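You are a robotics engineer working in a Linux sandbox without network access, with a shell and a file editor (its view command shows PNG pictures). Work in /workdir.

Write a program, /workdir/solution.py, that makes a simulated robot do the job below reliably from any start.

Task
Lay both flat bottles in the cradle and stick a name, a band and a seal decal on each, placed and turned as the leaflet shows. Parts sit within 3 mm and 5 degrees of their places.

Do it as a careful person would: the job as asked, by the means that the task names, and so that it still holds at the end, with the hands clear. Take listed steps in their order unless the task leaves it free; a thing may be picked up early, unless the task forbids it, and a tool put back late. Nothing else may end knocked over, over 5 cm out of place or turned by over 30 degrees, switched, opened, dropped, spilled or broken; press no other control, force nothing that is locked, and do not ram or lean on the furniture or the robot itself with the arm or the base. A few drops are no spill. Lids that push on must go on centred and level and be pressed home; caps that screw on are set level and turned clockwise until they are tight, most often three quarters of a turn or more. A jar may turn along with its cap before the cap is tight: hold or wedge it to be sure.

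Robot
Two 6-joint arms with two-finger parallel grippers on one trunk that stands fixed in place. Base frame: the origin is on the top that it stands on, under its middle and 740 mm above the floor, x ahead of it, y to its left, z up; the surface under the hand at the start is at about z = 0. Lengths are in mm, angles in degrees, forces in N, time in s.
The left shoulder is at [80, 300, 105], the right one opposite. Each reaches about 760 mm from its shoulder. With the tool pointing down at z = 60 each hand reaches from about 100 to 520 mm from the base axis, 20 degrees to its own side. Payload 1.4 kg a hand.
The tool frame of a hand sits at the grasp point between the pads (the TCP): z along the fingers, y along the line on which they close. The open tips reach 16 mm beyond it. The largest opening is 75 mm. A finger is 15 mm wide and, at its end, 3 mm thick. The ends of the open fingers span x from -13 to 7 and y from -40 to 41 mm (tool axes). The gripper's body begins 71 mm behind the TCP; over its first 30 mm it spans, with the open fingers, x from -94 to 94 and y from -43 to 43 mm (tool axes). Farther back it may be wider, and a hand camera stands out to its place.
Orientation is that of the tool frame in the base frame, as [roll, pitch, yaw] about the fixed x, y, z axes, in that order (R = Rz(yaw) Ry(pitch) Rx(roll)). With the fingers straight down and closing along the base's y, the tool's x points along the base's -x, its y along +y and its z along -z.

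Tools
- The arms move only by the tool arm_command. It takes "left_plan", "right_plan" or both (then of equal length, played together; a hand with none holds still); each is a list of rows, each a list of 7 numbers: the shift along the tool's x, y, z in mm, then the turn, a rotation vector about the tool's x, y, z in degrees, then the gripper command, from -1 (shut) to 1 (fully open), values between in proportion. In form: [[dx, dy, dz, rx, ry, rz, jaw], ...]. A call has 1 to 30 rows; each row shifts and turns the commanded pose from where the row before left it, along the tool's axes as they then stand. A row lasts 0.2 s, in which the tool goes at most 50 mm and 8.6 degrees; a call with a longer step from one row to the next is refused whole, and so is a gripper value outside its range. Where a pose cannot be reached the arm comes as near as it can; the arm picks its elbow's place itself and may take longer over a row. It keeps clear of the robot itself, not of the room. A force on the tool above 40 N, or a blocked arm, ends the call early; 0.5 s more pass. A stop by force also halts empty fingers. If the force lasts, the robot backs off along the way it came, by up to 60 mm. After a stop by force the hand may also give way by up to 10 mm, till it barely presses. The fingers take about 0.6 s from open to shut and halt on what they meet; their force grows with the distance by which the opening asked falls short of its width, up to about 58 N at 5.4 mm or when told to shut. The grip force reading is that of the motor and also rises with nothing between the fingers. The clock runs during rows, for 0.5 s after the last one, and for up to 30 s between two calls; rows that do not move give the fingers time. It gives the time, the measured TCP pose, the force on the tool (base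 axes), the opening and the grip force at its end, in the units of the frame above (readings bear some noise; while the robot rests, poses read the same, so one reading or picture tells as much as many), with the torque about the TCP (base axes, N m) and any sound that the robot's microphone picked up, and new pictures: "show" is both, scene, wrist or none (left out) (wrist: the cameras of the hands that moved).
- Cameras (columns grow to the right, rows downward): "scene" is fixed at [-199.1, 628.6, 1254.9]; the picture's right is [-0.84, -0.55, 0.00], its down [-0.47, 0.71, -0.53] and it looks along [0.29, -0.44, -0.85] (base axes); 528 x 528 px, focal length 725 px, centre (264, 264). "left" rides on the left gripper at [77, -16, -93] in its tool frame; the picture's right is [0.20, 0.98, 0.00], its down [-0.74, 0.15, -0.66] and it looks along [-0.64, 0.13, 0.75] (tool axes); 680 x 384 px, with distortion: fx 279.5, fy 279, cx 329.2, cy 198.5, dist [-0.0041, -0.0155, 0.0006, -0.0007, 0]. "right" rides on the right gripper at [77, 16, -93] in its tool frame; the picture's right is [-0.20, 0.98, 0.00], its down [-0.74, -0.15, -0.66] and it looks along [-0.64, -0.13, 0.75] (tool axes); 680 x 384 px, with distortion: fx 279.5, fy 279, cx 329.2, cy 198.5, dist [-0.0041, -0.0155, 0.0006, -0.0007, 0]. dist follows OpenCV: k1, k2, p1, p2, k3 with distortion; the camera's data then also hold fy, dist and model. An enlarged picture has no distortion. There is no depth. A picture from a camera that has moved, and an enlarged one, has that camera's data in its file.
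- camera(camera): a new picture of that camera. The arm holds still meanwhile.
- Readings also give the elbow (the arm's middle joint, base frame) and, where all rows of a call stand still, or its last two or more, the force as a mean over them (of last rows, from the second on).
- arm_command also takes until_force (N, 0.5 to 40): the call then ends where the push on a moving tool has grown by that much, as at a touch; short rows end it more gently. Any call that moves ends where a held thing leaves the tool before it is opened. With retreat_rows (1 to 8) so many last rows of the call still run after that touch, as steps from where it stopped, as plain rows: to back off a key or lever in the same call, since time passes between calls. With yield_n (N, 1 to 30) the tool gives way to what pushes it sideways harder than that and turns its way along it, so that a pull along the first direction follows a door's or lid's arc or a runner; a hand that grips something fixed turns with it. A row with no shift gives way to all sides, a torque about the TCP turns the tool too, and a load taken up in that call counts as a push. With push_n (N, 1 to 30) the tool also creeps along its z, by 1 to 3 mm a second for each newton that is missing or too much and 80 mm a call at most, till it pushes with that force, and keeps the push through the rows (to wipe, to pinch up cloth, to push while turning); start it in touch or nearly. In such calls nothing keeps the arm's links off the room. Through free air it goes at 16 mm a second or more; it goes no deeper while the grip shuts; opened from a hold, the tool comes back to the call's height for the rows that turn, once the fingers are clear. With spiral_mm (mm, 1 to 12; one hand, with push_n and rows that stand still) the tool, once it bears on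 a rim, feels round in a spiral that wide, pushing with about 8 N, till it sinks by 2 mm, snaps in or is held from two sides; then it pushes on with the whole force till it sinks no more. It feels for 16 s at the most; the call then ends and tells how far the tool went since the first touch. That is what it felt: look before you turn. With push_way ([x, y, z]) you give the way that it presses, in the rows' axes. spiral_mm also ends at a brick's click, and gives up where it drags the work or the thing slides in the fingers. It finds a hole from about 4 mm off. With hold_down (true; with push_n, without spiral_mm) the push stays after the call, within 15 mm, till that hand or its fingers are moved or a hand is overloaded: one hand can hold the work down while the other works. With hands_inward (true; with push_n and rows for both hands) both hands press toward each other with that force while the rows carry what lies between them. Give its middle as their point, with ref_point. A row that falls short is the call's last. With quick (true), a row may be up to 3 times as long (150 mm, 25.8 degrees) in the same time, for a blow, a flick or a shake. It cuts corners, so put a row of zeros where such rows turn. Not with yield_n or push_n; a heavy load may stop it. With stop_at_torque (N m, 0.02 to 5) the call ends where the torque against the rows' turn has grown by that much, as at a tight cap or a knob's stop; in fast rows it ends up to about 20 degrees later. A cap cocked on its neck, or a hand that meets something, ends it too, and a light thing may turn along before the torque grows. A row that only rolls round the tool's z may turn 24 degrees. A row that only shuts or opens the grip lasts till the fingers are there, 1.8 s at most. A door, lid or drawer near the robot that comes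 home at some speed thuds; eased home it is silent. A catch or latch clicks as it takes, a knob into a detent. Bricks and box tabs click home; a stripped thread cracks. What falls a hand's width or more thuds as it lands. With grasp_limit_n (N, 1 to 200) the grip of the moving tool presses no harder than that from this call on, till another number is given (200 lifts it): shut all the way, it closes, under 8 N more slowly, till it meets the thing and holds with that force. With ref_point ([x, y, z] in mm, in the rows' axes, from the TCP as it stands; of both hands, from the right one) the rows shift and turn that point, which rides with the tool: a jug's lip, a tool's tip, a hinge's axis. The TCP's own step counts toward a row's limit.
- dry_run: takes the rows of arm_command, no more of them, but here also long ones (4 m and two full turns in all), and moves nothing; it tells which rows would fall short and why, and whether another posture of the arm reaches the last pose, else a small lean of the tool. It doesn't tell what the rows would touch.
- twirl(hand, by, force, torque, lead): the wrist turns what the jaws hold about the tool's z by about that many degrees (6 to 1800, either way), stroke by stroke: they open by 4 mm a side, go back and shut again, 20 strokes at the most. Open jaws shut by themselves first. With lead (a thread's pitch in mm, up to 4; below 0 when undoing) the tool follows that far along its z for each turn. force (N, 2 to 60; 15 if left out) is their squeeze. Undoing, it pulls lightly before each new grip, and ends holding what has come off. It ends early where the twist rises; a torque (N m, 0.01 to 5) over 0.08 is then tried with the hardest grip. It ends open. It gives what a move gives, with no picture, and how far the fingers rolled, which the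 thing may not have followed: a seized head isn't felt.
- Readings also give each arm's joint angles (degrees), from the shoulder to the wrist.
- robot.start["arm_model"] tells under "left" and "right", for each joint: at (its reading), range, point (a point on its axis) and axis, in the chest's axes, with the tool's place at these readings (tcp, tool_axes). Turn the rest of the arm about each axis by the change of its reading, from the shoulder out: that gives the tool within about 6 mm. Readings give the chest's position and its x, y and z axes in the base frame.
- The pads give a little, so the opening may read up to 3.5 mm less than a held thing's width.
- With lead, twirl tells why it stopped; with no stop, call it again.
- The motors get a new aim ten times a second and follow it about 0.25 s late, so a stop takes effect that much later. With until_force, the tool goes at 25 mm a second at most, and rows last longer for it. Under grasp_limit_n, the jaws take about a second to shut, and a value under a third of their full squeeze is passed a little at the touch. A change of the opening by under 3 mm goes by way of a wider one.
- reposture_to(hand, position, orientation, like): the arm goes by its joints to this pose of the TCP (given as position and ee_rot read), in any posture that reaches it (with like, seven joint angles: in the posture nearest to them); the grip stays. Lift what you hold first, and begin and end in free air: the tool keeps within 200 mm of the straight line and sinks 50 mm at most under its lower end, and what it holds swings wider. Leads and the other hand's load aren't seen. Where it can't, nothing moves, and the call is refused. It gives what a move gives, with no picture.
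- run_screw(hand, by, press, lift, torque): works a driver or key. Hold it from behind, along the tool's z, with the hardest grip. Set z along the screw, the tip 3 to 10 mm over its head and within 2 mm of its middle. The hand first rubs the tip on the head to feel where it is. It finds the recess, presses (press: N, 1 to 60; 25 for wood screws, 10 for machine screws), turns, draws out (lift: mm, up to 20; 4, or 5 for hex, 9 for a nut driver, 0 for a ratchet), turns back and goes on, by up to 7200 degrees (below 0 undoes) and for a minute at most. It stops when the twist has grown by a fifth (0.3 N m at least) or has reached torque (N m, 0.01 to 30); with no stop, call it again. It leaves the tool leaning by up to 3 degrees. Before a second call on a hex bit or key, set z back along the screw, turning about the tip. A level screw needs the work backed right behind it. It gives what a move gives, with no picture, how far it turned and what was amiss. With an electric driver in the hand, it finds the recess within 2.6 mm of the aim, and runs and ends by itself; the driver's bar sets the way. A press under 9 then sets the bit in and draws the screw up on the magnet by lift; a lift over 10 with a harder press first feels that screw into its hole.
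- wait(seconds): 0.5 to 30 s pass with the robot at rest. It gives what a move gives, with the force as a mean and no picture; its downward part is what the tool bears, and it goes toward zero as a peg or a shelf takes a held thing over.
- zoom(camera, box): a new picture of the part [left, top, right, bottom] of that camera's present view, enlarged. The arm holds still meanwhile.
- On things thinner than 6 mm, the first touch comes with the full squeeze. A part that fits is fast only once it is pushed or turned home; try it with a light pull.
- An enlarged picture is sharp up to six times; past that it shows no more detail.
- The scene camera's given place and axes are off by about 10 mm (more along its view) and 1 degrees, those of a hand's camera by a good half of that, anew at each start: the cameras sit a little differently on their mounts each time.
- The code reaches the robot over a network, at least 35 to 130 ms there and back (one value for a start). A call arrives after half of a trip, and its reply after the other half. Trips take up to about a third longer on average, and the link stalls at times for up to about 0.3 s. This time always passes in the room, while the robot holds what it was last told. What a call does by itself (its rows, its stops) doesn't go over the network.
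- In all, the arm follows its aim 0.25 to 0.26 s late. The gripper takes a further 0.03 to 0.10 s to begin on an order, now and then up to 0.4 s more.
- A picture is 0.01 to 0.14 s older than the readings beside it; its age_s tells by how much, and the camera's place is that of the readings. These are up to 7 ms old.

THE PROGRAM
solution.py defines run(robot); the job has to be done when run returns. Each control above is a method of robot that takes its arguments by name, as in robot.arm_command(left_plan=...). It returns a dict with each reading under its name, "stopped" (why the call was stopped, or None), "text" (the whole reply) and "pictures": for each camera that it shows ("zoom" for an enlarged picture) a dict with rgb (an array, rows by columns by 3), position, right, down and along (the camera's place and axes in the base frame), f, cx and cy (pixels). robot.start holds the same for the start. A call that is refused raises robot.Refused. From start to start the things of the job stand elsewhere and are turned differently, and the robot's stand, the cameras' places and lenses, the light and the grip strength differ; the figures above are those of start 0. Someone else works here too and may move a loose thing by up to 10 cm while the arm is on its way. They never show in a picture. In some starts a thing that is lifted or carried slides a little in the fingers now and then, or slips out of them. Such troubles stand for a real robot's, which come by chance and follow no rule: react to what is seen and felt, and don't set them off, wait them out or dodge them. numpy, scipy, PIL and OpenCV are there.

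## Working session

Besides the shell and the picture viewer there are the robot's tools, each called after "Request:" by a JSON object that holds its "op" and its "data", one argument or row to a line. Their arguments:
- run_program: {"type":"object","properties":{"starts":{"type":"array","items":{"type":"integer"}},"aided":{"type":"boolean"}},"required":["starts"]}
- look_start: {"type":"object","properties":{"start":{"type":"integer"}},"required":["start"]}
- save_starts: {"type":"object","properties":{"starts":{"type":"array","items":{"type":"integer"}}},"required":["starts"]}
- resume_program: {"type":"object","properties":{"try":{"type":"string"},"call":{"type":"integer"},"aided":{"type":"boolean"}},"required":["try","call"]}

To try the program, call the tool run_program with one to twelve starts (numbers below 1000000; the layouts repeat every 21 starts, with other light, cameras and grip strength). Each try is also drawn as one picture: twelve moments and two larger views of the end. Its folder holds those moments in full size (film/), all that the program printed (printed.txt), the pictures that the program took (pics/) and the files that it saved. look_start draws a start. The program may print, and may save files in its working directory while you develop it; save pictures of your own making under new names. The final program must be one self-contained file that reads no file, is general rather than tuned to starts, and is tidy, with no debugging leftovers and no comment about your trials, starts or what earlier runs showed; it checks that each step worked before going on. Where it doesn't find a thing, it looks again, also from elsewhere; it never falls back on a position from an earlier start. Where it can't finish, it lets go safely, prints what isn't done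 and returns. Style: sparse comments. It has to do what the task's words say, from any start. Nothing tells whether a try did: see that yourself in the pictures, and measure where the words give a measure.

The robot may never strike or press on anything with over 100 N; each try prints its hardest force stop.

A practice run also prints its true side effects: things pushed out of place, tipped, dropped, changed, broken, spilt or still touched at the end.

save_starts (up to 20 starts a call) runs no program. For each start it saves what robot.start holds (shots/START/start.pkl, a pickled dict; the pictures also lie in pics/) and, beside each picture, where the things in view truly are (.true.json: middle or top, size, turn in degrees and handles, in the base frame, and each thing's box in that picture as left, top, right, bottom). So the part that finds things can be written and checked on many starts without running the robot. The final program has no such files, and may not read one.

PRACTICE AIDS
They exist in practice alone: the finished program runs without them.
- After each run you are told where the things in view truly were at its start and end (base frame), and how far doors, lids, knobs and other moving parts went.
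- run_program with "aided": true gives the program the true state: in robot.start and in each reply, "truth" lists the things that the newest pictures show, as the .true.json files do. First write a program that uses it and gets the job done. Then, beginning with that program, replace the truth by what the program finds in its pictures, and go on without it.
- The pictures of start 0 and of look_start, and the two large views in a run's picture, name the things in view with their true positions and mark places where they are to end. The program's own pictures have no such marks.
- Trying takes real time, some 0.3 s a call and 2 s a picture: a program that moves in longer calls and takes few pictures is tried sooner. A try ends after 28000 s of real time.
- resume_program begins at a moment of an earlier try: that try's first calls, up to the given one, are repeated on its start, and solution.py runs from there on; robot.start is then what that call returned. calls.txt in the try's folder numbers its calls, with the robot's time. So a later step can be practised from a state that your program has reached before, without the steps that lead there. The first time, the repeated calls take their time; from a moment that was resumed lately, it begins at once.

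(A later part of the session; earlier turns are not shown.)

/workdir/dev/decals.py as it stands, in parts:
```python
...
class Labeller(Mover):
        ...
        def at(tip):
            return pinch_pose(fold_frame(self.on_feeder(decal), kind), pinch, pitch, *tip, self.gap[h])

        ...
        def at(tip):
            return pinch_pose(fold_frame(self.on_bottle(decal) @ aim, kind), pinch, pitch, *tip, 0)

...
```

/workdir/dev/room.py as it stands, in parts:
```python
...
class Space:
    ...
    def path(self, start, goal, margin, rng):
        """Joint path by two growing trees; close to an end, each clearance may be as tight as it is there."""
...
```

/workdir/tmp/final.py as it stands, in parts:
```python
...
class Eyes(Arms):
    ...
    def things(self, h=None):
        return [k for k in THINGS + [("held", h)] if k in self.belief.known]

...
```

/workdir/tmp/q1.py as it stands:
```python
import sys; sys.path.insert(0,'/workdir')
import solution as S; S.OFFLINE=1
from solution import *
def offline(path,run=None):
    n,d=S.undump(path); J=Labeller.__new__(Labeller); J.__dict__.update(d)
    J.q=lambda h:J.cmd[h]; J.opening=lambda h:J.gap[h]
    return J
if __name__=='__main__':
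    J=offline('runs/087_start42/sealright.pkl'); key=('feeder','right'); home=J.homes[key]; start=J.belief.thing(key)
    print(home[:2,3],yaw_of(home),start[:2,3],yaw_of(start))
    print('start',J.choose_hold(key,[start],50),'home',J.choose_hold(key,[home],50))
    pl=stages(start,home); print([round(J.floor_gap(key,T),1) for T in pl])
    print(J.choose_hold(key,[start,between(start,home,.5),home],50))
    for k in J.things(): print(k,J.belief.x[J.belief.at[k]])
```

```bash
cd /workdir; cat dev/decals.py
```

```text
# ---------------------------------------------------------------- the decals

Carry = namedtuple("Carry", "pinch stand source stopover")
DABS = {"name": [(0, 0), (14, 0), (26, 0), (-14, 0), (-26, 0)],
        "band": [(0, 0), (10, 0), (18, 0), (-10, 0), (-18, 0)],
        "seal": [(0, 0), (10, 0), (-10, 0), (0, 8), (0, -8)]}


class Labeller(Mover):
    """Peels the decals off their feeders and sticks them on."""

    def __init__(self, robot):
        super().__init__(robot)
        self.prints = {}

    def close_up(self, h, T, kind, margin):
        return self.shoot(h, patch(T, DECALS[kind].length / 2 + margin, DECALS[kind].width / 2 + margin, 0))

    def learn(self, side):
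        """Takes the look of a feeder's decals while they are still untouched."""
        key, places, decals = ("feeder", side), [], [(kind, side) for kind in DECALS]
        for _ in range(3):
            h = self.locate(key, away=places).stance.hand
            view = self.shoot(h, patch(self.on_feeder(decals[0]), 40, 68, 0))
            self.update(view, [key])
            for decal in decals:
                look = Print(decal[0], view, inv(self.belief.camera(view)) @ self.on_feeder(decal))
                note("print", decal, round(look.quality, 1))
                if decal not in self.prints or look.quality > self.prints[decal].quality:
                    self.prints[decal] = look
            if min(self.prints[decal].quality for decal in decals) > 6:
                return
            places.append(view.told[:3, 3])

    def measure(self, view, decal, place, **options):
        found = self.prints[decal].find(view, inv(self.belief.camera(view)) @ place, **options)
        note("measure", view.stance.hand[0], decal, round(found[0], 2), found[1], round(found[2], 1), "true", relative(self, decal), truth(self, decal[0]))
        return found

    def gauge(self, h, decal, **options):
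        """Measures a decal against its bottle, both in one enlarged picture."""
        key = ("bottle", decal[1])
        self.belief.loosen(key, (2.0, 0.4, 0.4))
        view = self.shoot(h, self.extent(key))
        trust = 0.5 if key in self.update(view, [key])[1] else 1.0
        score, offset, height = self.measure(view, decal, self.on_bottle(decal), **options)
        return trust * score, offset, height

    def find_on_feeder(self, decal):
        side, places = self.slots[decal][0], []
        for reach in (9, 20, 40):
            view = self.locate(("feeder", side), away=places)
            close = self.close_up(view.stance.hand, self.on_feeder(decal), decal[0], reach + 3)
            score, offset, _ = self.measure(close, decal, self.on_feeder(decal), reach=reach)
            if score > 0.55:
                if np.abs(offset).max() > 1.2:
                    self.slots[decal] = side, self.slots[decal][1] @ flat_pose(*offset)
                return
            places.append(view.told[:3, 3])
        del self.slots[decal]
        raise Trouble("the decal is no longer on its feeder")

    def peel(self, decal, pinch):
        """Scoops up the overhanging flap and pulls the decal off. Gives the fingertips' distance from the fold."""
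        h, kind, key, pitch = pinch.hand, decal[0], ("feeder", self.slots[decal][0]), pinch.pick
        gaps, way = scoop_path(kind, pitch, pinch.skew)

        def at(tip):
            return pinch_pose(fold_frame(self.on_feeder(decal), kind), pinch, pitch, *tip, self.gap[h])

        def fingertips():
            return apply(inv(fold_frame(self.on_feeder(decal), kind)) @ self.tool(h), TIP)[[0, 2]]

        def glance(shoved=0, **options):
            place = self.on_feeder(decal) @ pose(None, (shoved, 0, 0))
            return self.measure(self.close_up(h, place, kind, 12 + shoved), decal, place, **options)

        def back_out(reason):
            self.grip(h, gaps[0])
            self.glide(h, [at(way[1]), at(way[0])], 2)
            raise Trouble(reason)

        def mend():
            score, (shove, _, _), height = glance(2, reach=6, held=True)
            lower = fingertips() - ray(pitch)[::-1] * (1, -1) * self.gap[h] / 2
            depth, tip = mended_scoop(kind, pitch, self.gap[h], lower, shove + 2, height)
            note("mend", round(score, 2), round(shove + 2, 1), round(height, 1), round(depth, 1), (tip - lower).round(1))
            if score < 0.4 or shove < 0 and height < 3.5:
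                return None
            if depth < 2:
                back_out("the decal was shoved along")
            self.glide(h, [at(tip)], 2)
            self.settle(h, at(tip), 1.1, 4, (0.4, 1, 0.5))
            return max(DECALS[kind].flap - depth, 4)

        self.park(OTHER[h])
        self.grip(h, gaps[0])
        self.travel_to(h, at(way[0] + 22 * ray(pitch) + (0, 10)))
        for tip in (way[0] + 22 * ray(pitch), way[0]):
            if not self.expect(h, key) and glance(reach=3)[0] < 0.5:
                raise Trouble("the feeder isn't where it was")
            self.reach(h, at(tip), 4, 1.2, 4)
        self.update(self.shoot(h))
        self.reach(h, at(way[1]), 2, 1.2)
        for gap in gaps[1:]:
            self.glide(h, [at(tip) for tip in way[2 if gap == gaps[1] else -1:]], 2)
            self.settle(h, at(way[-1]), 1.1, 8, (0.4, 1, 0.5))
            stand = None if gap else mend()
            self.grip(h, gap, grasp_limit_n=6)
        self.grip(h, 0, grasp_limit_n=200)
        for attempt in itertools.count():
            if attempt > 2 or not self.squeeze(h):
                back_out("the fingers don't hold the decal")
            shut = fingertips()
            arc = [at(tip) for tip in peel_path(kind, pitch, shut)]
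            note("stand", fingertips(), stand or shut @ ray(pitch))
            self.glide(h, arc, 3, beyond=5)
            if self.firm(h):
                break
            note("TROUBLE slack after peeling")
            self.glide(h, [*arc[-2::-1], at(shut)], 3, beyond=5)
        if tip_error(self.tool(h), arc[-1])[2] > 14:
            self.glide(h, arc[1:2], 3, beyond=5)
            self.grip(h, gaps[0])
            raise Trouble("the decal doesn't come off")
        if glance(15, reach=20)[0] > 0.5:
            raise Trouble("the decal stayed on the feeder")
        out = inv(at((0, 0)))[:3, :3] @ self.on_feeder(decal)[:3, :3] @ rot("y", pitch)[:, 0]
        self.holding[h] = decal, np.array([(*(TIP + out * s), 13) for s in np.arange(8, DECALS[kind].length - 12, 12)])
        return stand or shut @ ray(pitch)

    def lay(self, decal, pinch, stand):
        """Draws the decal down from its far end, lifting it again until it lies right. Gives its place and height."""
        h, kind, pitch, aim, trail = pinch.hand, decal[0], pinch.lay, flat_pose(-1.1, 0, 0), np.zeros(6)
        arc, rise, eyes, landings = fold_path(kind, pitch, stand), fold_path(kind, pitch, stand, -1), [h], []

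        def at(tip):
            return pinch_pose(fold_frame(self.on_bottle(decal) @ aim, kind), pinch, pitch, *tip, 0)

        def post_lookout(away=()):
            poses = [at(tip) for tip in (arc[0], arc[-1] + (0, 22), (-DECALS[kind].flap - 6, 25))]
            cost, eye, q = self.lookout(decal, h, poses, away)
            note("lookout", cost)
            if cost < 130 + 80 * len(away):
                self.travel(eye, q, False)
                self.update(self.shoot(eye))
                eyes[:] = eye, h

        def observe():
            for attempt in range(3):
                for eye in eyes:
                    found = self.gauge(eye, decal, held=True, reach=9 + 4 * attempt)
                    if found[0] > (0.6, 0.5, 0.4)[attempt]:
                        return found[1:]
                post_lookout([(self.tool(eyes[0]) @ self.belief.mount(eyes[0]))[:3, 3]])
            raise Trouble("the decal can't be seen on the bottle")

        self.travel_to(h, at(arc[-1] + (0, 22)))
        post_lookout()
        for z in (10, 3):
            self.update(self.shoot(h))
            self.reach(h, at(arc[-1] + (0, z)), 4, 1.5, 3)
        self.glide(h, [at(tip) for tip in arc[:1:-1]], 2.5)
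        for attempt in range(10):
            self.update(self.shoot(h))
            self.settle(h, at(arc[2]), 0.7, 6)
            self.glide(h, [at(arc[1]), at(arc[0] - (0, 0.5))], 2)
            for _ in range(3):
                if self.bear(h, 5) or tip_error(self.tool(h), at(arc[0]))[2] > 6:
                    break
            self.ease(h)
            self.squeeze(h)
            offset, height = observe()
            landings.append(offset)
            near = math.hypot(*offset[:2]) < 1.4 + 0.1 * attempt and abs(offset[2]) < 2.4 + 0.15 * attempt
            if near or attempt == 9 or attempt > 1 and np.ptp(landings[-3:], axis=0).max() < 0.3:
                break
            now = inv(self.on_bottle(decal)) @ self.tool(h) @ inv(at(arc[0])) @ self.on_bottle(decal) @ aim
            note("now", untwist(now), "aim", untwist(aim))
            lift = [shifted(self.tool(h), *(at(tip) - at(arc[0]))[:3, 3]) for tip in (*rise[1:], rise[-1] + (0, 5))]
            now = flat_pose(*now[:2, 3], yaw_of(now), np.clip(now[2, 3] + 0.5, -4, 2))
            trail = (trail + untwist(inv(aim) @ now) * (1, 1, 0, 0, 0, 1)) / 2
            aim = inv(flat_pose(*offset)) @ now @ twist(-trail)
            self.glide(h, lift + [at(tip) for tip in (arc[-1] + (0, 4), *arc[:1:-1])], 3)
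        snapshot(self, "letgo", decal, pinch, offset, height)
        return lambda: self.on_bottle(decal) @ flat_pose(*offset), height

    def set_aside(self, decal, pinch, stand, slot, pinned):
        """Lays a decal on a feeder, its flap over the edge."""
        h, key, arc = pinch.hand, ("feeder", slot[0]), fold_path(decal[0], pinch.lay, stand, 3)

        def place():
            return self.belief.thing(key) @ slot[1]

        def at(tip):
            return pinch_pose(fold_frame(place(), decal[0]), pinch, pinch.lay, *tip, 0)

        self.travel_to(h, at(arc[-1] + (0, 22)))
        for z in (10, 3):
            self.expect(h, key)
            self.reach(h, at(arc[-1] + (0, z)), 4, 1.5, 3)
        self.glide(h, [at(tip) for tip in arc[:1:-1]], 2.5)
        self.update(self.shoot(h))
        self.settle(h, at(arc[2]), 0.9, 6)
        self.glide(h, [at(arc[1]), at(arc[0])], 2)
        self.settle(h, at(arc[0]), 1.2, 3)
        self.finish(decal, pinch, place, 0, pinned)
        self.slots[decal] = slot
        self.press(place, [(4, 0)])

    def finish(self, decal, pinch, place, height, pinned):
        """Lets go while the free hand holds the decal down, since the glue on the lower finger can drag it away."""
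        h, free, spot = pinch.hand, OTHER[pinch.hand], pin_spot(decal[0])
        R = self.choose_pin(h, self.tool(h), place(), decal[0]) if pinned else None
        if R is None:
            return self.let_go(decal, pinch, place(), height)
        self.grip(free, 0)
        self.travel_to(free, standoff(dab_pose(place(), R, spot)), False)
        self.update(self.shoot(free))
        down = dab_pose(place(), R, spot)
        self.reach(free, shifted(down, z=7), 4, 1.2, 4)
        if not self.dab(free, down, 10):
            raise Trouble("the decal couldn't be held down")
        self.let_go(decal, pinch, place(), height)
        self.ease(free)
        self.glide(free, [shifted(self.tool(free), z=7), standoff(down)], 5)

    def cramp(self, h, T):
        """How near the command for pressing at a pose comes to the mast, which the robot would refuse."""
        balls = arm_balls(h, bearing(h, self.belief.joints(h, T), (0, 0, -12)), hand_balls(h, 0))
        return 2 * max(0, 30 - ball_gaps(balls[2:], MAST).min())

    def choose_pin(self, h, T, place, kind):
        """How to turn the free hand so that it can press down the decal that hand h holds at T and then leaves."""
        free, spot, options = OTHER[h], pin_spot(kind), []
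        ends = [self.belief.joints(h, shifted(T, *place[:3, :3] @ v)) for v in ((0, 0, 0), (-DECALS[kind].flap, 0, 25))]
        holder = np.concatenate([self.true_body(h, q, 13) for q in ends if q is not None])
        as_read = arm_balls(h, ends[0], hand_balls(h, 0)) - (0, 0, 0, 12)
        for lean, toward, roll in itertools.product(range(0, 50, 12), range(0, 360, 30), range(0, 360, 30)):
            R = rot("z", toward) @ rot("y", lean) @ rot("z", roll - toward) @ rot("y", 180)
            poses = dab_pose(place, R, spot, 2), standoff(dab_pose(place, R, spot))
            qs = [self.belief.joints(free, T) for T in poses]
            room = min(map(joint_room, qs))
            if room < 3 or toward and not lean:
                continue
            gaps = np.min([ball_gaps(self.true_body(free, q, 0), holder) for q in qs], 0)
            near = min(gaps[:-N_TIP].min(), gaps.min() + 7)
            strain = self.strain(free, [(T, 0) for T in poses], other=as_read) if near > 8 else None
            if strain is not None:
                strain += 2 * self.cramp(free, poses[0])
                options.append((0.4 * lean + 0.5 * strain + max(20 - near, 0) + max(15 - room, 0), len(options), R))
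        note("pin", len(options), options and round(min(options)[0]))
        return min(options)[2] if options else None

    def first_pinned(self, ways, kind, place):
        """The first of these ways to lay a decal that leaves the free hand room to hold it down."""
        for cost, pinch in ways[:30]:
            T = pinch_pose(fold_frame(place, kind), pinch, pinch.lay, *0.45 * DECALS[kind].flap * ray(pinch.lay), 0)
            if cost < ways[0][0] + 40 and self.choose_pin(pinch.hand, T, place, kind) is not None:
                return cost, pinch
        return np.inf, None

    def let_go(self, decal, pinch, place, height):
        """Lowers the flap on the finger that its glue clings to, and draws that finger off level with the bottle."""
        h, flap, frame, along = pinch.hand, DECALS[decal[0]].flap, fold_frame(place, decal[0]), ray(pinch.lay)
        T, low = self.tool(h), skim_height(pinch.lay, pinch.skew)
        tip = apply(inv(frame) @ T, TIP)[[0, 2]]
        depth = np.clip(flap - (tip - (0, np.clip(height, 0, 3))) @ along, 3, flap - 2)
        flattest = math.degrees(math.asin(min((low + depth * along[1]) / flap, 1)))
        wide = np.clip(depth * math.tan(math.radians(min(pinch.lay - flattest, 65))) + 4, 9, 13)
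        start = tip + along[::-1] * (-wide / 2, wide / 2)
        way = [(flap + 1) * ray(angle) - depth * along for angle in np.linspace(pinch.lay - 20, flattest, 3)]
        way = np.minimum.accumulate([start] + [np.maximum(p, (-99, low)) for p in way + [(-flap - 4, low)]])[1:]
        note("let go", tip, round(depth, 1), round(flattest), round(wide), start, way.round(1).tolist())

        def at(lower):
            x, z = lower - start
            return shifted(T, *frame[:3, :3] @ (x, 0, z))

        self.grip(h, wide)
        self.holding.pop(h, None)
        if not self.glide(h, [at(p) for p in way], 1):
            self.glide(h, [at(way[-1])], 1)
        self.glide(h, [at(way[-1] + (-2, 4)), at(way[-1] + (-2, 25))], 3)

    def choose_dab(self, place, spots):
        options = []
        for h, yaw, lean, tip in itertools.product(SIDE, range(0, 360, 90), (0, -12, 12, -24, 24, -36, 36), (0, -15, 15)):
            R = rot("z", yaw_of(place) + yaw) @ rot("x", lean) @ rot("y", 180 + tip)
            cost = 0.6 * abs(lean) + abs(tip) + 15 * (yaw % 180 == 0) + 10 * (np.abs(self.q(h) - PARK).max() < 5)
            if not options or cost < min(options)[0]:
                steps = [(dab_pose(place, R, spot, z), 0) for spot in spots[::2] for z in (2, 25)]
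                strain = self.strain(h, steps)
                if strain is not None:
                    options.append((cost + strain + max(self.cramp(h, T) for T, _ in steps), len(options), h, R))
        if not options:
            raise Trouble("no hand can press the decal on")
        return min(options)[2:]

    def dab(self, h, down, newtons):
        """Comes down from above to a pose, deeper if need be, and stays there pressing."""
        for depth in (0.5, 2.5, 4.5):
            rise = max(0, down[2, 3] + 7 - self.tool(h)[2, 3])
            self.glide(h, [shifted(self.tool(h), z=rise), shifted(down, z=7), shifted(down, z=-depth)], 3)
            if self.bear(h, newtons):
                return True
            self.ease(h)
        return False

    def press(self, place, spots):
        h, R = self.choose_dab(place(), spots)
        note("dab", h, R[:, 2], R[:, 1])
        self.park(OTHER[h])
        self.grip(h, 0)
        self.travel_to(h, dab_pose(place(), R, (0, 0), 25))
        self.update(self.shoot(h))
        for spot in spots:
            if not self.dab(h, dab_pose(place(), R, spot), 12):
                raise Trouble("the decal couldn't be pressed on")
            self.ease(h)
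        self.glide(h, [shifted(self.tool(h), z=30)], 5)

    def inspect(self, decal):
        """The decal's distance from its place and its turn, or None if it isn't seen there."""
        places = []
        for _ in range(3):
            view = self.locate(("bottle", decal[1]), away=places)
            score, (x, y, turn), _ = self.gauge(view.stance.hand, decal)
            if score > 0.6:
                return math.hypot(x, y), abs(turn)
            places.append(view.told[:3, 3])
        return None

    def choose_stopover(self, decal, failed):
        """A pinch that brings a decal to a free slot on the other feeder, where a better one can take it over."""
        source, goal, options = self.slots[decal], self.on_bottle(decal), []
        side = OTHER[source[0]]
        for y in (d.on_feeder[1] for d in DECALS.values()):
            if all(abs(T[1, 3] - y) > 30 for _, T in self.stock(side)):
                self.slots[decal] = slot = side, flat_pose(DECALS[decal[0]].on_feeder[0] + 1, y, 0, LINER_Z + 0.3)
                place, onward = self.on_feeder(decal), self.first_pinned(self.ways_to_carry(decal, goal, []), decal[0], goal)
                self.slots[decal] = source
                cost, pinch = self.first_pinned(self.ways_to_carry(decal, place, failed), decal[0], place)
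                note("stopover", y, onward, cost, pinch)
                if onward[1] and pinch:
                    options.append((cost + onward[0], y, pinch, slot))
        return min(options)[2:] if options else None

    def fetch(self, decal, failed):
        """Picks a decal up, if possible in a way that hasn't failed yet."""
        self.find_on_feeder(decal)
        ways = self.ways_to_carry(decal, self.on_bottle(decal), failed)
        pinch, stopover = self.first_pinned(ways, decal[0], self.on_bottle(decal))[1], None
        if pinch is None and self.slots[decal][0] == decal[1]:
            self.locate(("feeder", OTHER[decal[1]]))
            pinch, stopover = self.choose_stopover(decal, failed) or (None, None)
        pinch = pinch or ways and ways[0][1]
        if not pinch:
            self.present(self.slots[decal][0])
            raise Trouble("no hand can carry it there")
        note(decal, ways and ways[0][0], pinch, stopover and stopover[1][:2, 3])
        failed.append(pinch)
        stand = self.peel(decal, pinch)
        failed.pop()
        return Carry(pinch, stand, self.slots.pop(decal), stopover)

    def stick(self, decal):
        failed, carry, reason = [], None, "it isn't to be seen on the bottle"
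        self.load(decal[1], 1.2)
        for left in range(9, -1, -1):
            try:
                if decal in self.slots:
                    carry = self.fetch(decal, failed)
                if self.holding and carry.stopover:
                    self.set_aside(decal, carry.pinch, carry.stand, carry.stopover, left > 4)
                    continue
                if self.holding:
                    self.finish(decal, carry.pinch, *self.lay(decal, carry.pinch, carry.stand), left > 1)
                if not self.inspect(decal):
                    break
                return self.press(lambda: self.on_bottle(decal), DABS[decal[0]])
            except Trouble as trouble:
                note("TROUBLE", decal, trouble)
                reason = trouble
                self.free_hands()
                if self.holding and not carry.stopover:
                    lay = np.clip(carry.pinch.lay + self.rng.choice((-5, 5)), 40, 90)
                    carry = carry._replace(pinch=carry.pinch._replace(lay=lay))
        if self.holding:
            try:
                self.set_aside(decal, carry.pinch._replace(lay=carry.pinch.pick), carry.stand, carry.source, False)
            finally:
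                self.holding.clear()
        raise Trouble(reason)


# ---------------------------------------------------------------- the job

def attempt(job, what, step, *arguments):
    try:
        return step(*arguments)
    except (Trouble, job.robot.Refused) as trouble:
        print("Trouble with %s: %s" % (what, trouble))
        job.free_hands()


def work(job):
    """Does the job; gives what a last look finds undone."""
    job.survey()
    for side in SIDE:
        job.learn(side)
    loaded = [side for side in SIDE if attempt(job, "the %s bottle" % side, job.load, side)]
    checkpoint(job, "bottles")
    for side in loaded:
        attempt(job, "the %s feeder" % side, job.present, side)
    checkpoint(job, "feeders")
    for decal in itertools.product(DECALS, loaded):
        attempt(job, "the %s %s" % decal[::-1], job.stick, decal)
        checkpoint(job, "".join(decal))
    undone = ["the %s feeder isn't back in its place" % key[1] for key in list(job.homes)
              if not attempt(job, "the %s feeder" % key[1], job.put_back, key)]
    for side in SIDE:
        if side not in loaded or not attempt(job, "the %s bottle" % side, job.load, side, 1.1):
            undone.append("the %s bottle isn't seated in the cradle" % side)
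        for kind in DECALS:
            error = attempt(job, "the %s %s" % (side, kind), job.inspect, (kind, side))
            if not error or error[0] > 3 or error[1] > 5:
                undone.append("the %s %s isn't in its place" % (side, kind))
    return undone


def finish_job(job):
    try:
        undone = work(job)
    except (Trouble, job.robot.Refused) as trouble:
        undone = ["no bottle is laid or labelled, since %s" % trouble]
    for h in SIDE:
        attempt(job, "the %s arm" % h, job.travel, h, REST, False)
    print("Not done: %s." % "; ".join(undone) if undone else "Both bottles lie in the cradle with their three decals.")
```

```bash
cd /workdir; sed -n '/^63[0-9]\|^64[01]/p' runs/144_start175/calls.txt | cut -c1-260; awk '$1>=628 && $1<=641' runs/144_start175/log.txt | cut -c1-330; ls runs/144_start175/ov | tail -40 | tr '\n' ' '; cat dev/move.py
```

```text
630 1143.1 s zoom
631 1148.9 s arm_command
632 1149.8 s arm_command
633 1150.6 s arm_command
634 1152.0 s arm_command
635 1155.4 s arm_command
636 1156.6 s arm_command
637 1157.7 s arm_command
638 1159.1 s arm_command
639 1161.6 s arm_command
640 1161.7 s camera
641 1165.8 s arm_command
628     try [ 0.2  1.2 -0.5  0.2  0.  -0.1]
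629     try [ 0.   0.1 -0.5  0.1  0.  -0.1]
629   settle 1 [ 0.   0.1 -0.5  0.1  0.  -0.1]
630 measure r ('seal', 'left') 0.3 [-1.13 -0.71  0.33] 1.1 true None []
630 mend 0.3 0.9 1.1 6.3 [0.4 0.6]
631 WEAK right 0.6 2.3 6
632 WEAK right 0.6 2.4 200
632 TROUBLE slack pinch 0.6
634 stand [-2.03  5.3 ] 5.187066051414855
637 TROUBLE ('seal', 'left') the decal doesn't come off
640   loose 123 287 1.6 134 3.1
640   fit {('cradle',): [49, 60, 0.77], ('feeder', 'left'): [0, 149, 0.03], ('bottle', 'left'): [74, 78, 0.93]} 1.6
640   fit {('cradle',): [47, 60, 0.65], ('bottle', 'left'): [74, 78, 0.93]} 1.6
640   detect ('feeder', 'left') [141. 141.  35.] 0.0 130 153 0.92 [139.87 140.77  33.93]
704.jpg 710.jpg 710match.jpg 712.jpg 722.jpg 722match.jpg 726.jpg 738.jpg 739.jpg 739match.jpg 743.jpg 762.jpg 767.jpg 769.jpg 771.jpg 796.jpg 798.jpg 800.jpg 802.jpg 803.jpg 803match.jpg 805.jpg 806.jpg 806match.jpg 808.jpg 809.jpg 811.jpg 812.jpg 814.jpg 815.jpg 817.jpg 819.jpg 820.jpg 820match.jpg 822.jpg 823.jpg 823match.jpg 825.jpg 826.jpg 826match.jpg 

# ---------------------------------------------------------------- moving the arms

TIP = np.array([-1.0, 0.0, 16.0])
DROOP = np.array([0.0, -0.06, -0.1, -0.02, 0.0, 0.0])
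STIFFNESS = np.array([80.0, 80.0, 80.0, 10.0, 10.0, 10.0])  # N m per radian
JOINT_SETS = [list(c) for n in (1, 2, 3, 4, 6) for c in itertools.combinations(range(6), n)]


class Trouble(Exception):
    pass


def read_pose(reply, hand):
    R = Rotation.from_euler("xyz", reply[hand + "_ee_rot"], degrees=True).as_matrix()
    return pose(R, reply[hand + "_position"])


def read_joints(reply, hand):
    q = np.delete(np.array(reply[hand + "_joint angles"], float), 2)
    solved = inverse(hand, read_pose(reply, hand))
    return q if solved is None or np.abs(solved - q).max() > 0.5 else (q + solved) / 2


def slack(hand, q):
    """How far each joint trails its command."""
    return (0.23, 0.21, 0.2, 0.55, 0.48, 0.34) + (0, 0.066, 0.06, 0, 0, 0) * np.abs(gravity_torque(hand, q))


def tip_error(now, goal):
    turn = untwist(pose(goal[:3, :3] @ now[:3, :3].T))[3:]
    return np.r_[apply(goal, TIP) - apply(now, TIP), turn]


def bearing(hand, q, force):
    """The command under which the fingertips push with a force where they stand."""
    J = np.array([tip_error(forward(hand, q), forward(hand, q + e * 0.01))[:3] * 100 for e in np.eye(6)])
    give = np.degrees(np.degrees(J @ force / 1000) / STIFFNESS)
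    return np.clip(q + give + np.tanh(give / 0.3) * slack(hand, q), LIMITS[:, 0] + 0.3, LIMITS[:, 1] - 0.3)


def shifted(T, x=0.0, y=0.0, z=0.0):
    return pose(None, (x, y, z)) @ T


class Arms:
    """Keeps track of both arms' commands and brings the tools to true poses."""

    def __init__(self, robot):
        self.robot, self.reply = robot, robot.start
        self.cmd = {h: self.q(h) for h in SIDE}
        self.gap = {h: self.opening(h) for h in SIDE}
        self.adrift, self.stops = set(SIDE), dict.fromkeys(SIDE, 0)
        self.lens = {h: View(robot.start["pictures"][h]) for h in SIDE}
        self.belief = Belief({h: inv(read_pose(self.reply, h)) @ self.lens[h].told for h in SIDE})

    def q(self, h):
        return read_joints(self.reply, h)

    def opening(self, h):
        return self.reply[h + "_finger_gap"]

    def stance(self, h):
        return Stance(h, self.q(h), self.cmd[h] - self.q(h), self.opening(h))

    def tool(self, h):
        return self.belief.tool(self.stance(h))

    def rows(self, h, start, plan, gaps):
        """Rows as the robot rounds them, and the command that they truly lead to."""
        aim, rows = forward(h, start), []
        for q, gap in zip(plan, gaps):
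            v = untwist(inv(aim) @ forward(h, q))
            v = np.r_[v[:3].round(1), v[3:].round(2)]
            aim = aim @ twist(v)
            rows.append([*map(float, v), float(min(1.0, gap / 37.5 - 1))])
        end = inverse(h, aim)
        return rows, plan[-1] if end is None or np.abs(end - plan[-1]).max() > 0.5 else end

    def divided(self, h, a, b, mm):
        """Joint commands from a to b, in steps that fit into a row."""
        for n in itertools.count(int(np.abs(b - a).max() / 8) + 1):
            qs = [a + (b - a) * k / n for k in range(1, n + 1)]
            steps = np.array(self.rows(h, a, qs, [0] * n)[0])
            if np.linalg.norm(steps[:, :3], axis=1).max() < mm and np.linalg.norm(steps[:, 3:6], axis=1).max() < 8.2:
                return qs

    def send(self, h, way, gaps=None, mm=35.0, **options):
        """Plays joint commands, at least one row for each; tells whether the arm went through with them.

        The robot may take a bending decal for one that has left the fingers, so that stop doesn't end the move."""
        legs = zip([self.cmd[h], *way], way, [self.gap[h]] * len(way) if gaps is None else gaps)
        plan, gaps = zip(*[(q, gap) for a, b, gap in legs for q in self.divided(h, a, b, mm)])
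        before, done, pinching = self.q(h), True, self.opening(h) < 3
        for k in range(0, len(plan), 30):
            rows, self.cmd[h] = self.rows(h, self.cmd[h], plan[k:k + 30], gaps[k:k + 30])
            self.reply = self.robot.arm_command(**{h + "_plan": rows}, **options)
            self.gap[h] = gaps[k + len(rows) - 1]
            if self.reply["stopped"] or re.search("out of reach|leant on", self.reply["text"]):
                note("stopped:", self.reply["stopped"] or "text")
                self.cmd[h], done = self.q(h), False
                self.adrift.add(h)
                alarm = re.search(r"row (\d+).*left the tool", self.reply["stopped"] or "")
                if alarm and pinching:
                    k += max(int(alarm[1]), 1)
                    done = k >= len(plan) or self.send(h, plan[k:] + plan[-1:], gaps[k:] + gaps[-1:], mm, **options)
                break
        self.belief.moved(h, np.abs(self.q(h) - before).max())
        return done

    def grip(self, h, gap, **options):
        self.send(h, [self.cmd[h]], [gap], **options)

    def firm(self, h):
        return self.reply[h + "_gripper_force"] > 8

    def squeeze(self, h):
        """Takes a slack pinch anew; what is pinched has to lie on something meanwhile."""
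        for _ in range(6):
            if not self.firm(h):
                note("TROUBLE slack pinch", self.opening(h))
                self.grip(h, 4)
                self.grip(h, 0)
        return self.firm(h)

    def resync(self, h):
        """Rows are relative, so stops and rounding lead the command astray; this sets it anew as an absolute pose."""
        T = forward(h, self.cmd[h])
        position, angles = T[:3, 3].round(), Rotation.from_matrix(T[:3, :3]).as_euler("xyz", degrees=True).round(1)
        q = inverse(h, pose(Rotation.from_euler("xyz", angles, degrees=True).as_matrix(), position))
        if q is None:
            return
        try:
            self.reply = self.robot.reposture_to(hand=h, position=position.tolist(), orientation=angles.tolist(),
                                                 like=np.insert(q, 2, 0).tolist())
            self.cmd[h] = q
            self.adrift.discard(h)
        except self.robot.Refused:
            pass

    def follow(self, h, way, mm=35.0):
        """Goes along a path that is straight in the joints."""
        done = self.send(h, way[1:] + way[-1:], mm=mm)
        if done and h in self.adrift:
            self.resync(h)
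        return done

    def glide(self, h, targets, mm=5.0, beyond=0.0):
        """Goes in straight lines through true poses, each joint led by its slack and at most `beyond` its limit."""
        A, at, cmd, plan = self.tool(h), self.q(h), self.cmd[h], []
        for T in targets:
            v = untwist(inv(A) @ T)
            n = int(max(np.linalg.norm(v[:3]) / mm, np.linalg.norm(v[3:]) / 4)) + 1
            for k in range(1, n + 1):
                q = self.belief.joints(h, A @ twist(v * k / n), cmd - at)
                if joint_room(q) < 0.3 - beyond or np.abs(q - at).max() > 25:
                    raise Trouble("a pose is out of reach")
                moving = np.abs(q - at) > 0.15
                cmd = np.where(moving, q + np.sign(q - at) * slack(h, q) + DROOP, cmd)
                at = np.where(moving, q, at)
                plan.append(np.clip(cmd, LIMITS[:, 0] + 0.3, LIMITS[:, 1] - 0.3))
            A = T
        return self.send(h, plan + plan[-1:])

    def settle(self, h, T, tol=0.9, tries=8, care=(1, 1, 1)):
        """Nudges as few joints as will do, since each one moves in small jerks. Gives the tip's distance.

        Care: how much a miss counts along each of the tool's axes."""
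        weight = np.diag([1, 1, 1, 0.55, 0.55, 0.55])
        weight[:3, :3] = np.diag(care) @ T[:3, :3].T
        for left in range(tries, -1, -1):
            miss = weight @ tip_error(self.tool(h), T)
            off = np.linalg.norm(miss[:3])
            note("    try", miss.round(1))
            if not left or off > 15 or (off < tol and np.linalg.norm(miss[3:]) < 0.85 / min(care)):
                note("  settle", tries - left, miss.round(1))
                return off
            q, best = self.q(h), (np.inf, None)
            J = np.array([weight @ tip_error(forward(h, q), forward(h, q + e * 0.01)) * 100 for e in np.eye(6)]).T
            for joints in JOINT_SETS:
                A, step = J[:, joints], np.zeros(6)
                step[joints] = np.linalg.solve(A.T @ A + 0.05 * np.eye(len(joints)), A.T @ miss)
                cost = np.sum((J @ step - miss) ** 2) + 0.13 ** 2 * np.sum(A ** 2)
                if cost < best[0] and np.abs(step[joints]).min() > 0.12 and joint_room(q + step) > 1.1:
                    best = cost, step
            if best[1] is None:
                return off
            step, lag, play = best[1], self.cmd[h] - q - DROOP, slack(h, q)
            lead = np.maximum(play, np.sign(step) * lag - 0.5 * np.abs(step)) * np.sign(step)
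            cmd = q + DROOP + np.where(step != 0, step + lead, np.clip(lag, -0.6 * play, 0.6 * play))
            if not self.send(h, [cmd, cmd]):
                return off

    def bear(self, h, newtons):
        """Presses the fingertips down, less hard where the command would lie too far off. Tells if they meet anything."""
        q = self.q(h)
        give = bearing(h, q, (0, 0, -newtons)) - q
        share = min(1, 72 / np.linalg.norm((forward(h, q + give) - forward(h, q))[:3, 3]))
        n = int(share * np.abs(give).max() / 2) + 3
        self.send(h, [q + share * give * min(k / n, 1) for k in range(1, n + 4)])
        note("  bear", self.reply[h + "_ft_force"], tip_error(forward(h, q), forward(h, self.q(h))).round(1), share)
        return self.reply[h + "_ft_force"][2] > 0.58 * share * newtons

    def ease(self, h):
        q, give = self.q(h), self.cmd[h] - self.q(h)
        n = int(np.abs(give).max() / 2) + 3
        self.send(h, [q + give * k / n for k in range(n - 1, -1, -1)])
        if h in self.adrift:
            self.resync(h)

    def reach(self, h, T, mm=5.0, tol=0.9, tries=8):
        if not self.glide(h, [T], mm):
            raise Trouble("the %s arm was stopped" % h)
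        return self.settle(h, T, tol, tries)
```

```bash
cd /workdir; ls runs/144_start175/ov | grep -E '^(5[89]|6[0-5])' | tr '\n' ' '; awk '$1>=585 && $1<=640' runs/144_start175/log.txt | grep -v "pin \|try\|settle" | cut -c1-250 | head -70; grep -n "TEXT" runs/144_start175/log.txt | awk '$1>=0' | tail -5 | cut -c1-600
```

```text
580.jpg 582.jpg 583match.jpg 585.jpg 589.jpg 591.jpg 594.jpg 606match.jpg 613.jpg 614match.jpg 616.jpg 620.jpg 622.jpg 624.jpg 630match.jpg 640.jpg 642.jpg 645.jpg 646match.jpg 648.jpg 649match.jpg 651.jpg 652.jpg 654.jpg 655.jpg 657.jpg 658.jpg 585   fit {('feeder', 'right'): [158, 168, 0.9]} 2.7
585 stopover 3.0 (6.05, Pinch(hand='left', flip=1, skew=-15, pick=35, lay=50)) 27.92103265132329 Pinch(hand='right', flip=1, skew=45, pick=50, lay=50)
585 stopover 44.0 (3.894497572776487, Pinch(hand='left', flip=1, skew=0, pick=30, lay=50)) 27.92103265132329 Pinch(hand='right', flip=1, skew=45, pick=50, lay=50)
585 ('seal', 'left') 46.03829578640261 Pinch(hand='right', flip=1, skew=45, pick=50, lay=50) [-37.5  44. ]
589   fit {('feeder', 'left'): [107, 110, 0.96], ('bottle', 'left'): [23, 25, 1.0]} 0.6
591   fit {('feeder', 'left'): [99, 106, 0.94], ('bottle', 'left'): [32, 35, 1.0]} 0.6
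594   fit {('feeder', 'left'): [75, 89, 0.87], ('bottle', 'left'): [28, 50, 0.7]} 0.5
606 measure r ('seal', 'left') 0.49 [ 4.69 -0.32  5.03] 1.1 true None []
606 mend 0.49 6.7 1.1 -3.7 [2.  6.1]
608 TROUBLE ('seal', 'left') the decal was shoved along
613   fit {('cradle',): [10, 14, 0.67], ('feeder', 'left'): [141, 163, 0.9], ('bottle', 'left'): [12, 14, 0.9]} 1.8
614 measure r ('seal', 'left') 0.98 [ 5.21 -2.67 -1.08] 1.0 true None []
616   fit {('cradle',): [71, 86, 0.79], ('feeder', 'left'): [7, 9, 0.89], ('feeder', 'right'): [108, 118, 0.86], ('bottle', 'left'): [39, 39, 1.0], ('bottle', 'right'): [51, 52, 1.0]} 0.9
616 stopover 3.0 (6.05, Pinch(hand='left', flip=1, skew=-15, pick=35, lay=50)) 25.930268717784944 Pinch(hand='right', flip=0, skew=30, pick=45, lay=55)
616 stopover 44.0 (3.7461055326917574, Pinch(hand='left', flip=1, skew=0, pick=30, lay=50)) inf None
616 ('seal', 'left') 43.24703021496613 Pinch(hand='right', flip=0, skew=30, pick=45, lay=55) [-37.5   3. ]
620   fit {('cradle',): [72, 79, 1.0], ('feeder', 'left'): [97, 104, 0.98], ('bottle', 'left'): [25, 26, 1.0]} 1.7
622   fit {('cradle',): [73, 77, 1.0], ('feeder', 'left'): [94, 94, 1.0], ('bottle', 'left'): [20, 20, 1.0]} 1.4
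624   fit {('cradle',): [80, 80, 1.0], ('feeder', 'left'): [95, 95, 1.0], ('bottle', 'left'): [12, 16, 0.81]} 1.0
630 measure r ('seal', 'left') 0.3 [-1.13 -0.71  0.33] 1.1 true None []
630 mend 0.3 0.9 1.1 6.3 [0.4 0.6]
631 WEAK right 0.6 2.3 6
632 WEAK right 0.6 2.4 200
632 TROUBLE slack pinch 0.6
634 stand [-2.03  5.3 ] 5.187066051414855
637 TROUBLE ('seal', 'left') the decal doesn't come off
640   loose 123 287 1.6 134 3.1
640   fit {('cradle',): [49, 60, 0.77], ('feeder', 'left'): [0, 149, 0.03], ('bottle', 'left'): [74, 78, 0.93]} 1.6
640   fit {('cradle',): [47, 60, 0.65], ('bottle', 'left'): [74, 78, 0.93]} 1.6
640   detect ('feeder', 'left') [141. 141.  35.] 0.0 130 153 0.92 [139.87 140.77  33.93]
```

```bash
cd /workdir; cd runs/144_start175/ov; python ../../../tmp/g.py 3 0.75 594.jpg 606match.jpg 614match.jpg 624.jpg 630match.jpg 640.jpg 2>&1 | tail -1; cd /workdir; ls -la tmp/a.png runs/144_start175/ov/tmp 2>/dev/null; cat tmp/g.py; python - <<'E'
import sys; sys.path.insert(0,'/workdir/tmp')
from q1 import *
J=offline('runs/144_start175/bandright.pkl')
for k in J.things(): print(k,J.belief.x[J.belief.at[k]].round(1))
print(J.homes)
E
cat tmp/exp0.py | head -20; grep -n "def arm_command\|def __getattr__" -A25 dev/devtools.py | head -60
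```

```text
-rw-r--r-- 1 agent agent 709254 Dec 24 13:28 tmp/a.png
import sys,cv2,numpy as np,glob
# g.py cols scale files...
n=int(sys.argv[1]); sc=float(sys.argv[2]); fs=sys.argv[3:]
ims=[cv2.resize(cv2.imread(f),None,fx=sc,fy=sc,interpolation=cv2.INTER_AREA if sc<1 else cv2.INTER_CUBIC) for f in fs]
h=max(i.shape[0] for i in ims); w=max(i.shape[1] for i in ims); P=[]
for f,i in zip(fs,ims):
    c=np.zeros((h,w,3),np.uint8); c[:i.shape[0],:i.shape[1]]=i
    cv2.putText(c,f.split('/')[-1][:-4],(3,14),0,0.5,(0,255,255),1); P.append(c)
while len(P)%n: P.append(np.zeros((h,w,3),np.uint8))
cv2.imwrite('/workdir/tmp/a.png',np.vstack([np.hstack(P[k:k+n]) for k in range(0,len(P),n)]))
('cradle',) [166.  -59.4  -0.1]
('feeder', 'left') [140.9 148.2  35.1]
('feeder', 'right') [ 323.5 -285.3  -34.5]
('bottle', 'left') [168.9   9.   -0.3]
('bottle', 'right') [ 168.7 -127.2   -0. ]
{('feeder', 'right'): array([[   0.79,   -0.61,    0.  ,  264.66],
       [   0.61,    0.79,    0.  , -286.62],
       [   0.  ,    0.  ,    1.  ,    0.  ],
       [   0.  ,    0.  ,    0.  ,    1.  ]])}
def run(robot):
    J=Labeller(Counter(robot))
    finish_job(J)
    print('calls',J.robot.n)
70:    def __getattr__(self, k):
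71-        a = getattr(self._r, k)
72-        if k in ("start", "Refused"):
73-            return a
74-
75-        def f(**kw):
76-            self.n += 1
77-            with open("args.txt", "a") as out:
78-                print(repr((self.n, k, kw)), file=out)
79-            r = a(**kw)
80-            self.truth = r.get("truth") or self.truth
81-            for h in SIDE:
82-                if h + "_plan" in kw and kw[h + "_plan"][-1][6] == -1 and (r[h + "_gripper_force"] < 15 or 0.1 < r[h + "_finger_gap"] < 10):
83-                    note("WEAK", h, r[h + "_finger_gap"], r[h + "_gripper_force"], kw.get("grasp_limit_n"))
84-            for line in r.get("text", "").split("\n"):
85-                if k in ("arm_command", "reposture_to") and line.strip() and not re.match(r"t:|left_|right_|chest |(left|right) joints allow", line):
86-                    note("TEXT", line[:200])
87-            return r
88-        return f
89-
90-
91-def checkpoint(job, name):
92-    job.reply = job.robot.wait(seconds=0.5)
93-    d = {k: v for k, v in job.__dict__.items() if k not in ("robot", "reply")}
94-    dump(name, (job.robot.n, d))
95-    note("CHECKPOINT", name, job.robot.n, "t", job.reply["t"])
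```

View /workdir/tmp/a.png

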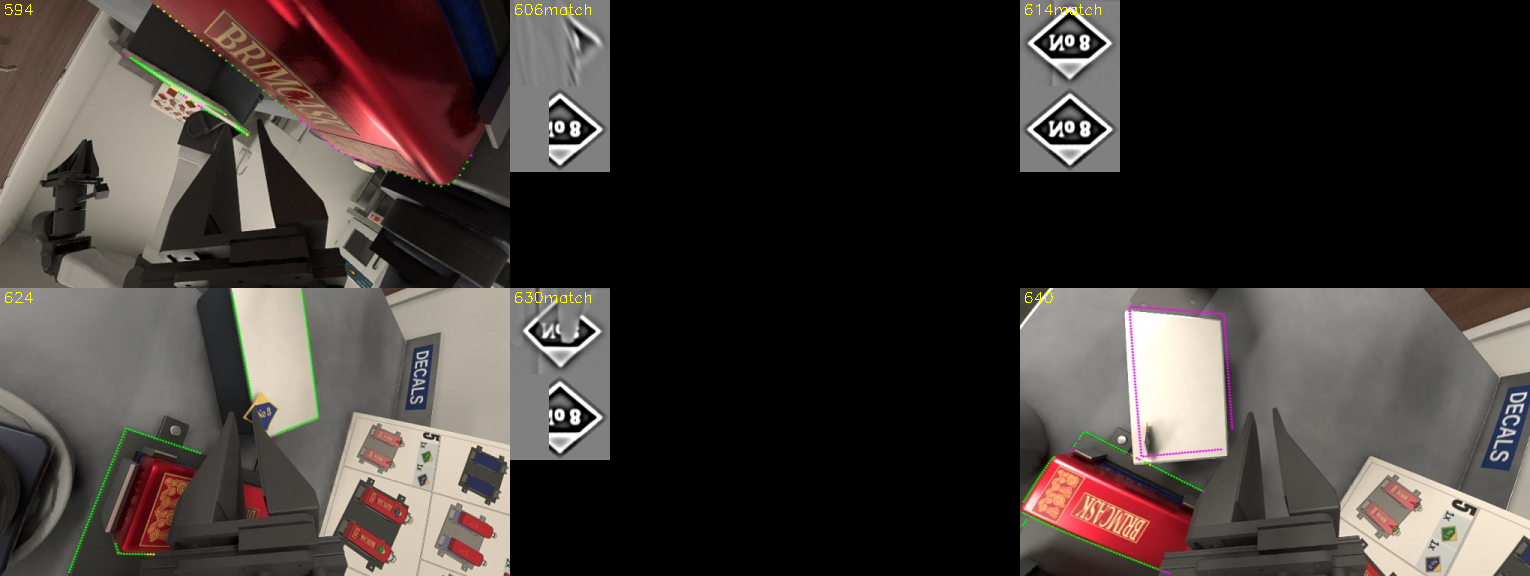

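```bash
cd /workdir; grep -E "^\(63[1-9]" runs/144_start175/args.txt | cut -c1-900
```

```text
(631, 'arm_command', {'right_plan': [[0.0, 0.0, 0.0, 0.0, 0.0, 0.0, -1.0]], 'grasp_limit_n': 6})
(632, 'arm_command', {'right_plan': [[0.0, 0.0, 0.0, 0.0, 0.0, 0.0, -1.0]], 'grasp_limit_n': 200})
(633, 'arm_command', {'right_plan': [[0.0, 0.0, 0.0, 0.0, 0.0, 0.0, -0.8933333333333333]]})
(634, 'arm_command', {'right_plan': [[0.0, 0.0, 0.0, 0.0, 0.0, 0.0, -1.0]]})
(635, 'arm_command', {'right_plan': [[0.7, 1.7, -2.7, 0.49, -0.2, 0.0, -1.0], [0.6, 1.3, -1.6, 0.18, -0.08, 0.01, -1.0], [0.8, 1.9, -1.3, 0.0, -0.0, -0.0, -1.0], [-1.2, 2.9, -1.1, -0.1, -0.24, 0.19, -1.0], [-0.2, 2.3, -1.0, -0.05, -0.12, 0.09, -1.0], [0.8, 1.8, -1.0, -0.01, -0.0, -0.0, -1.0], [0.7, 0.7, -0.5, 0.28, 0.29, -0.24, -1.0], [1.0, 2.4, -1.4, -0.14, 0.06, -0.01, -1.0], [0.9, 2.2, -1.8, 0.0, -0.0, 0.0, -1.0], [1.0, 2.3, -1.8, 0.0, -0.0, 0.0, -1.0], [0.9, 2.2, -1.8, 0.0, -0.0, 0.0, -1.0], [-0.0, 2.7, -1.8, -0.05, -0.12, 0.1, -1.0], [1.3, 2.1, -1.9, 0.06, 0.14, -0.0, -1.0], [0.0, -0.0, -0.0, -0.0, -0.0, -0.0, -1.0]]})
(636, 'arm_command', {'right_plan': [[-0.9, -14.5, 2.7, -0.22, 0.73, -0.09, -1.0], [-3.6, -16.4, 13.4, 1.46, -0.18, -0.41, -1.0], [0.0, 0.0, 0.0, 0.0, -0.0, -0.0, -1.0]]})
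(637, 'arm_command', {'right_plan': [[0.0, 0.0, 0.0, 0.0, 0.0, 0.0, -0.64]]})
(638, 'arm_command', {'right_plan': [[5.3, 12.5, -7.6, -1.23, 0.51, -0.03, -0.64], [1.4, 3.3, -2.7, -0.01, 0.0, 0.0, -0.64], [1.3, 3.0, -2.4, -0.0, 0.0, 0.0, -0.64], [0.0, -0.0, 0.0, -0.0, 0.0, 0.0, -0.64]]})
(639, 'arm_command', {'right_plan': [[-1.9, 14.2, 11.3, 4.04, 1.18, 0.25, -0.64], [-4.1, 15.1, 9.0, 3.84, 1.5, 0.69, -0.64], [-6.1, 15.8, 6.5, 3.56, 1.82, 1.09, -0.64], [-7.9, 16.5, 3.8, 3.23, 2.16, 1.46, -0.64], [-9.3, 16.7, 0.8, 2.86, 2.48, 1.78, -0.64], [-10.4, 16.9, -2.2, 2.42, 2.81, 2.06, -0.64], [0.0, 0.0, 0.0, -0.0, -0.0, 0.0, -0.64]]})
```

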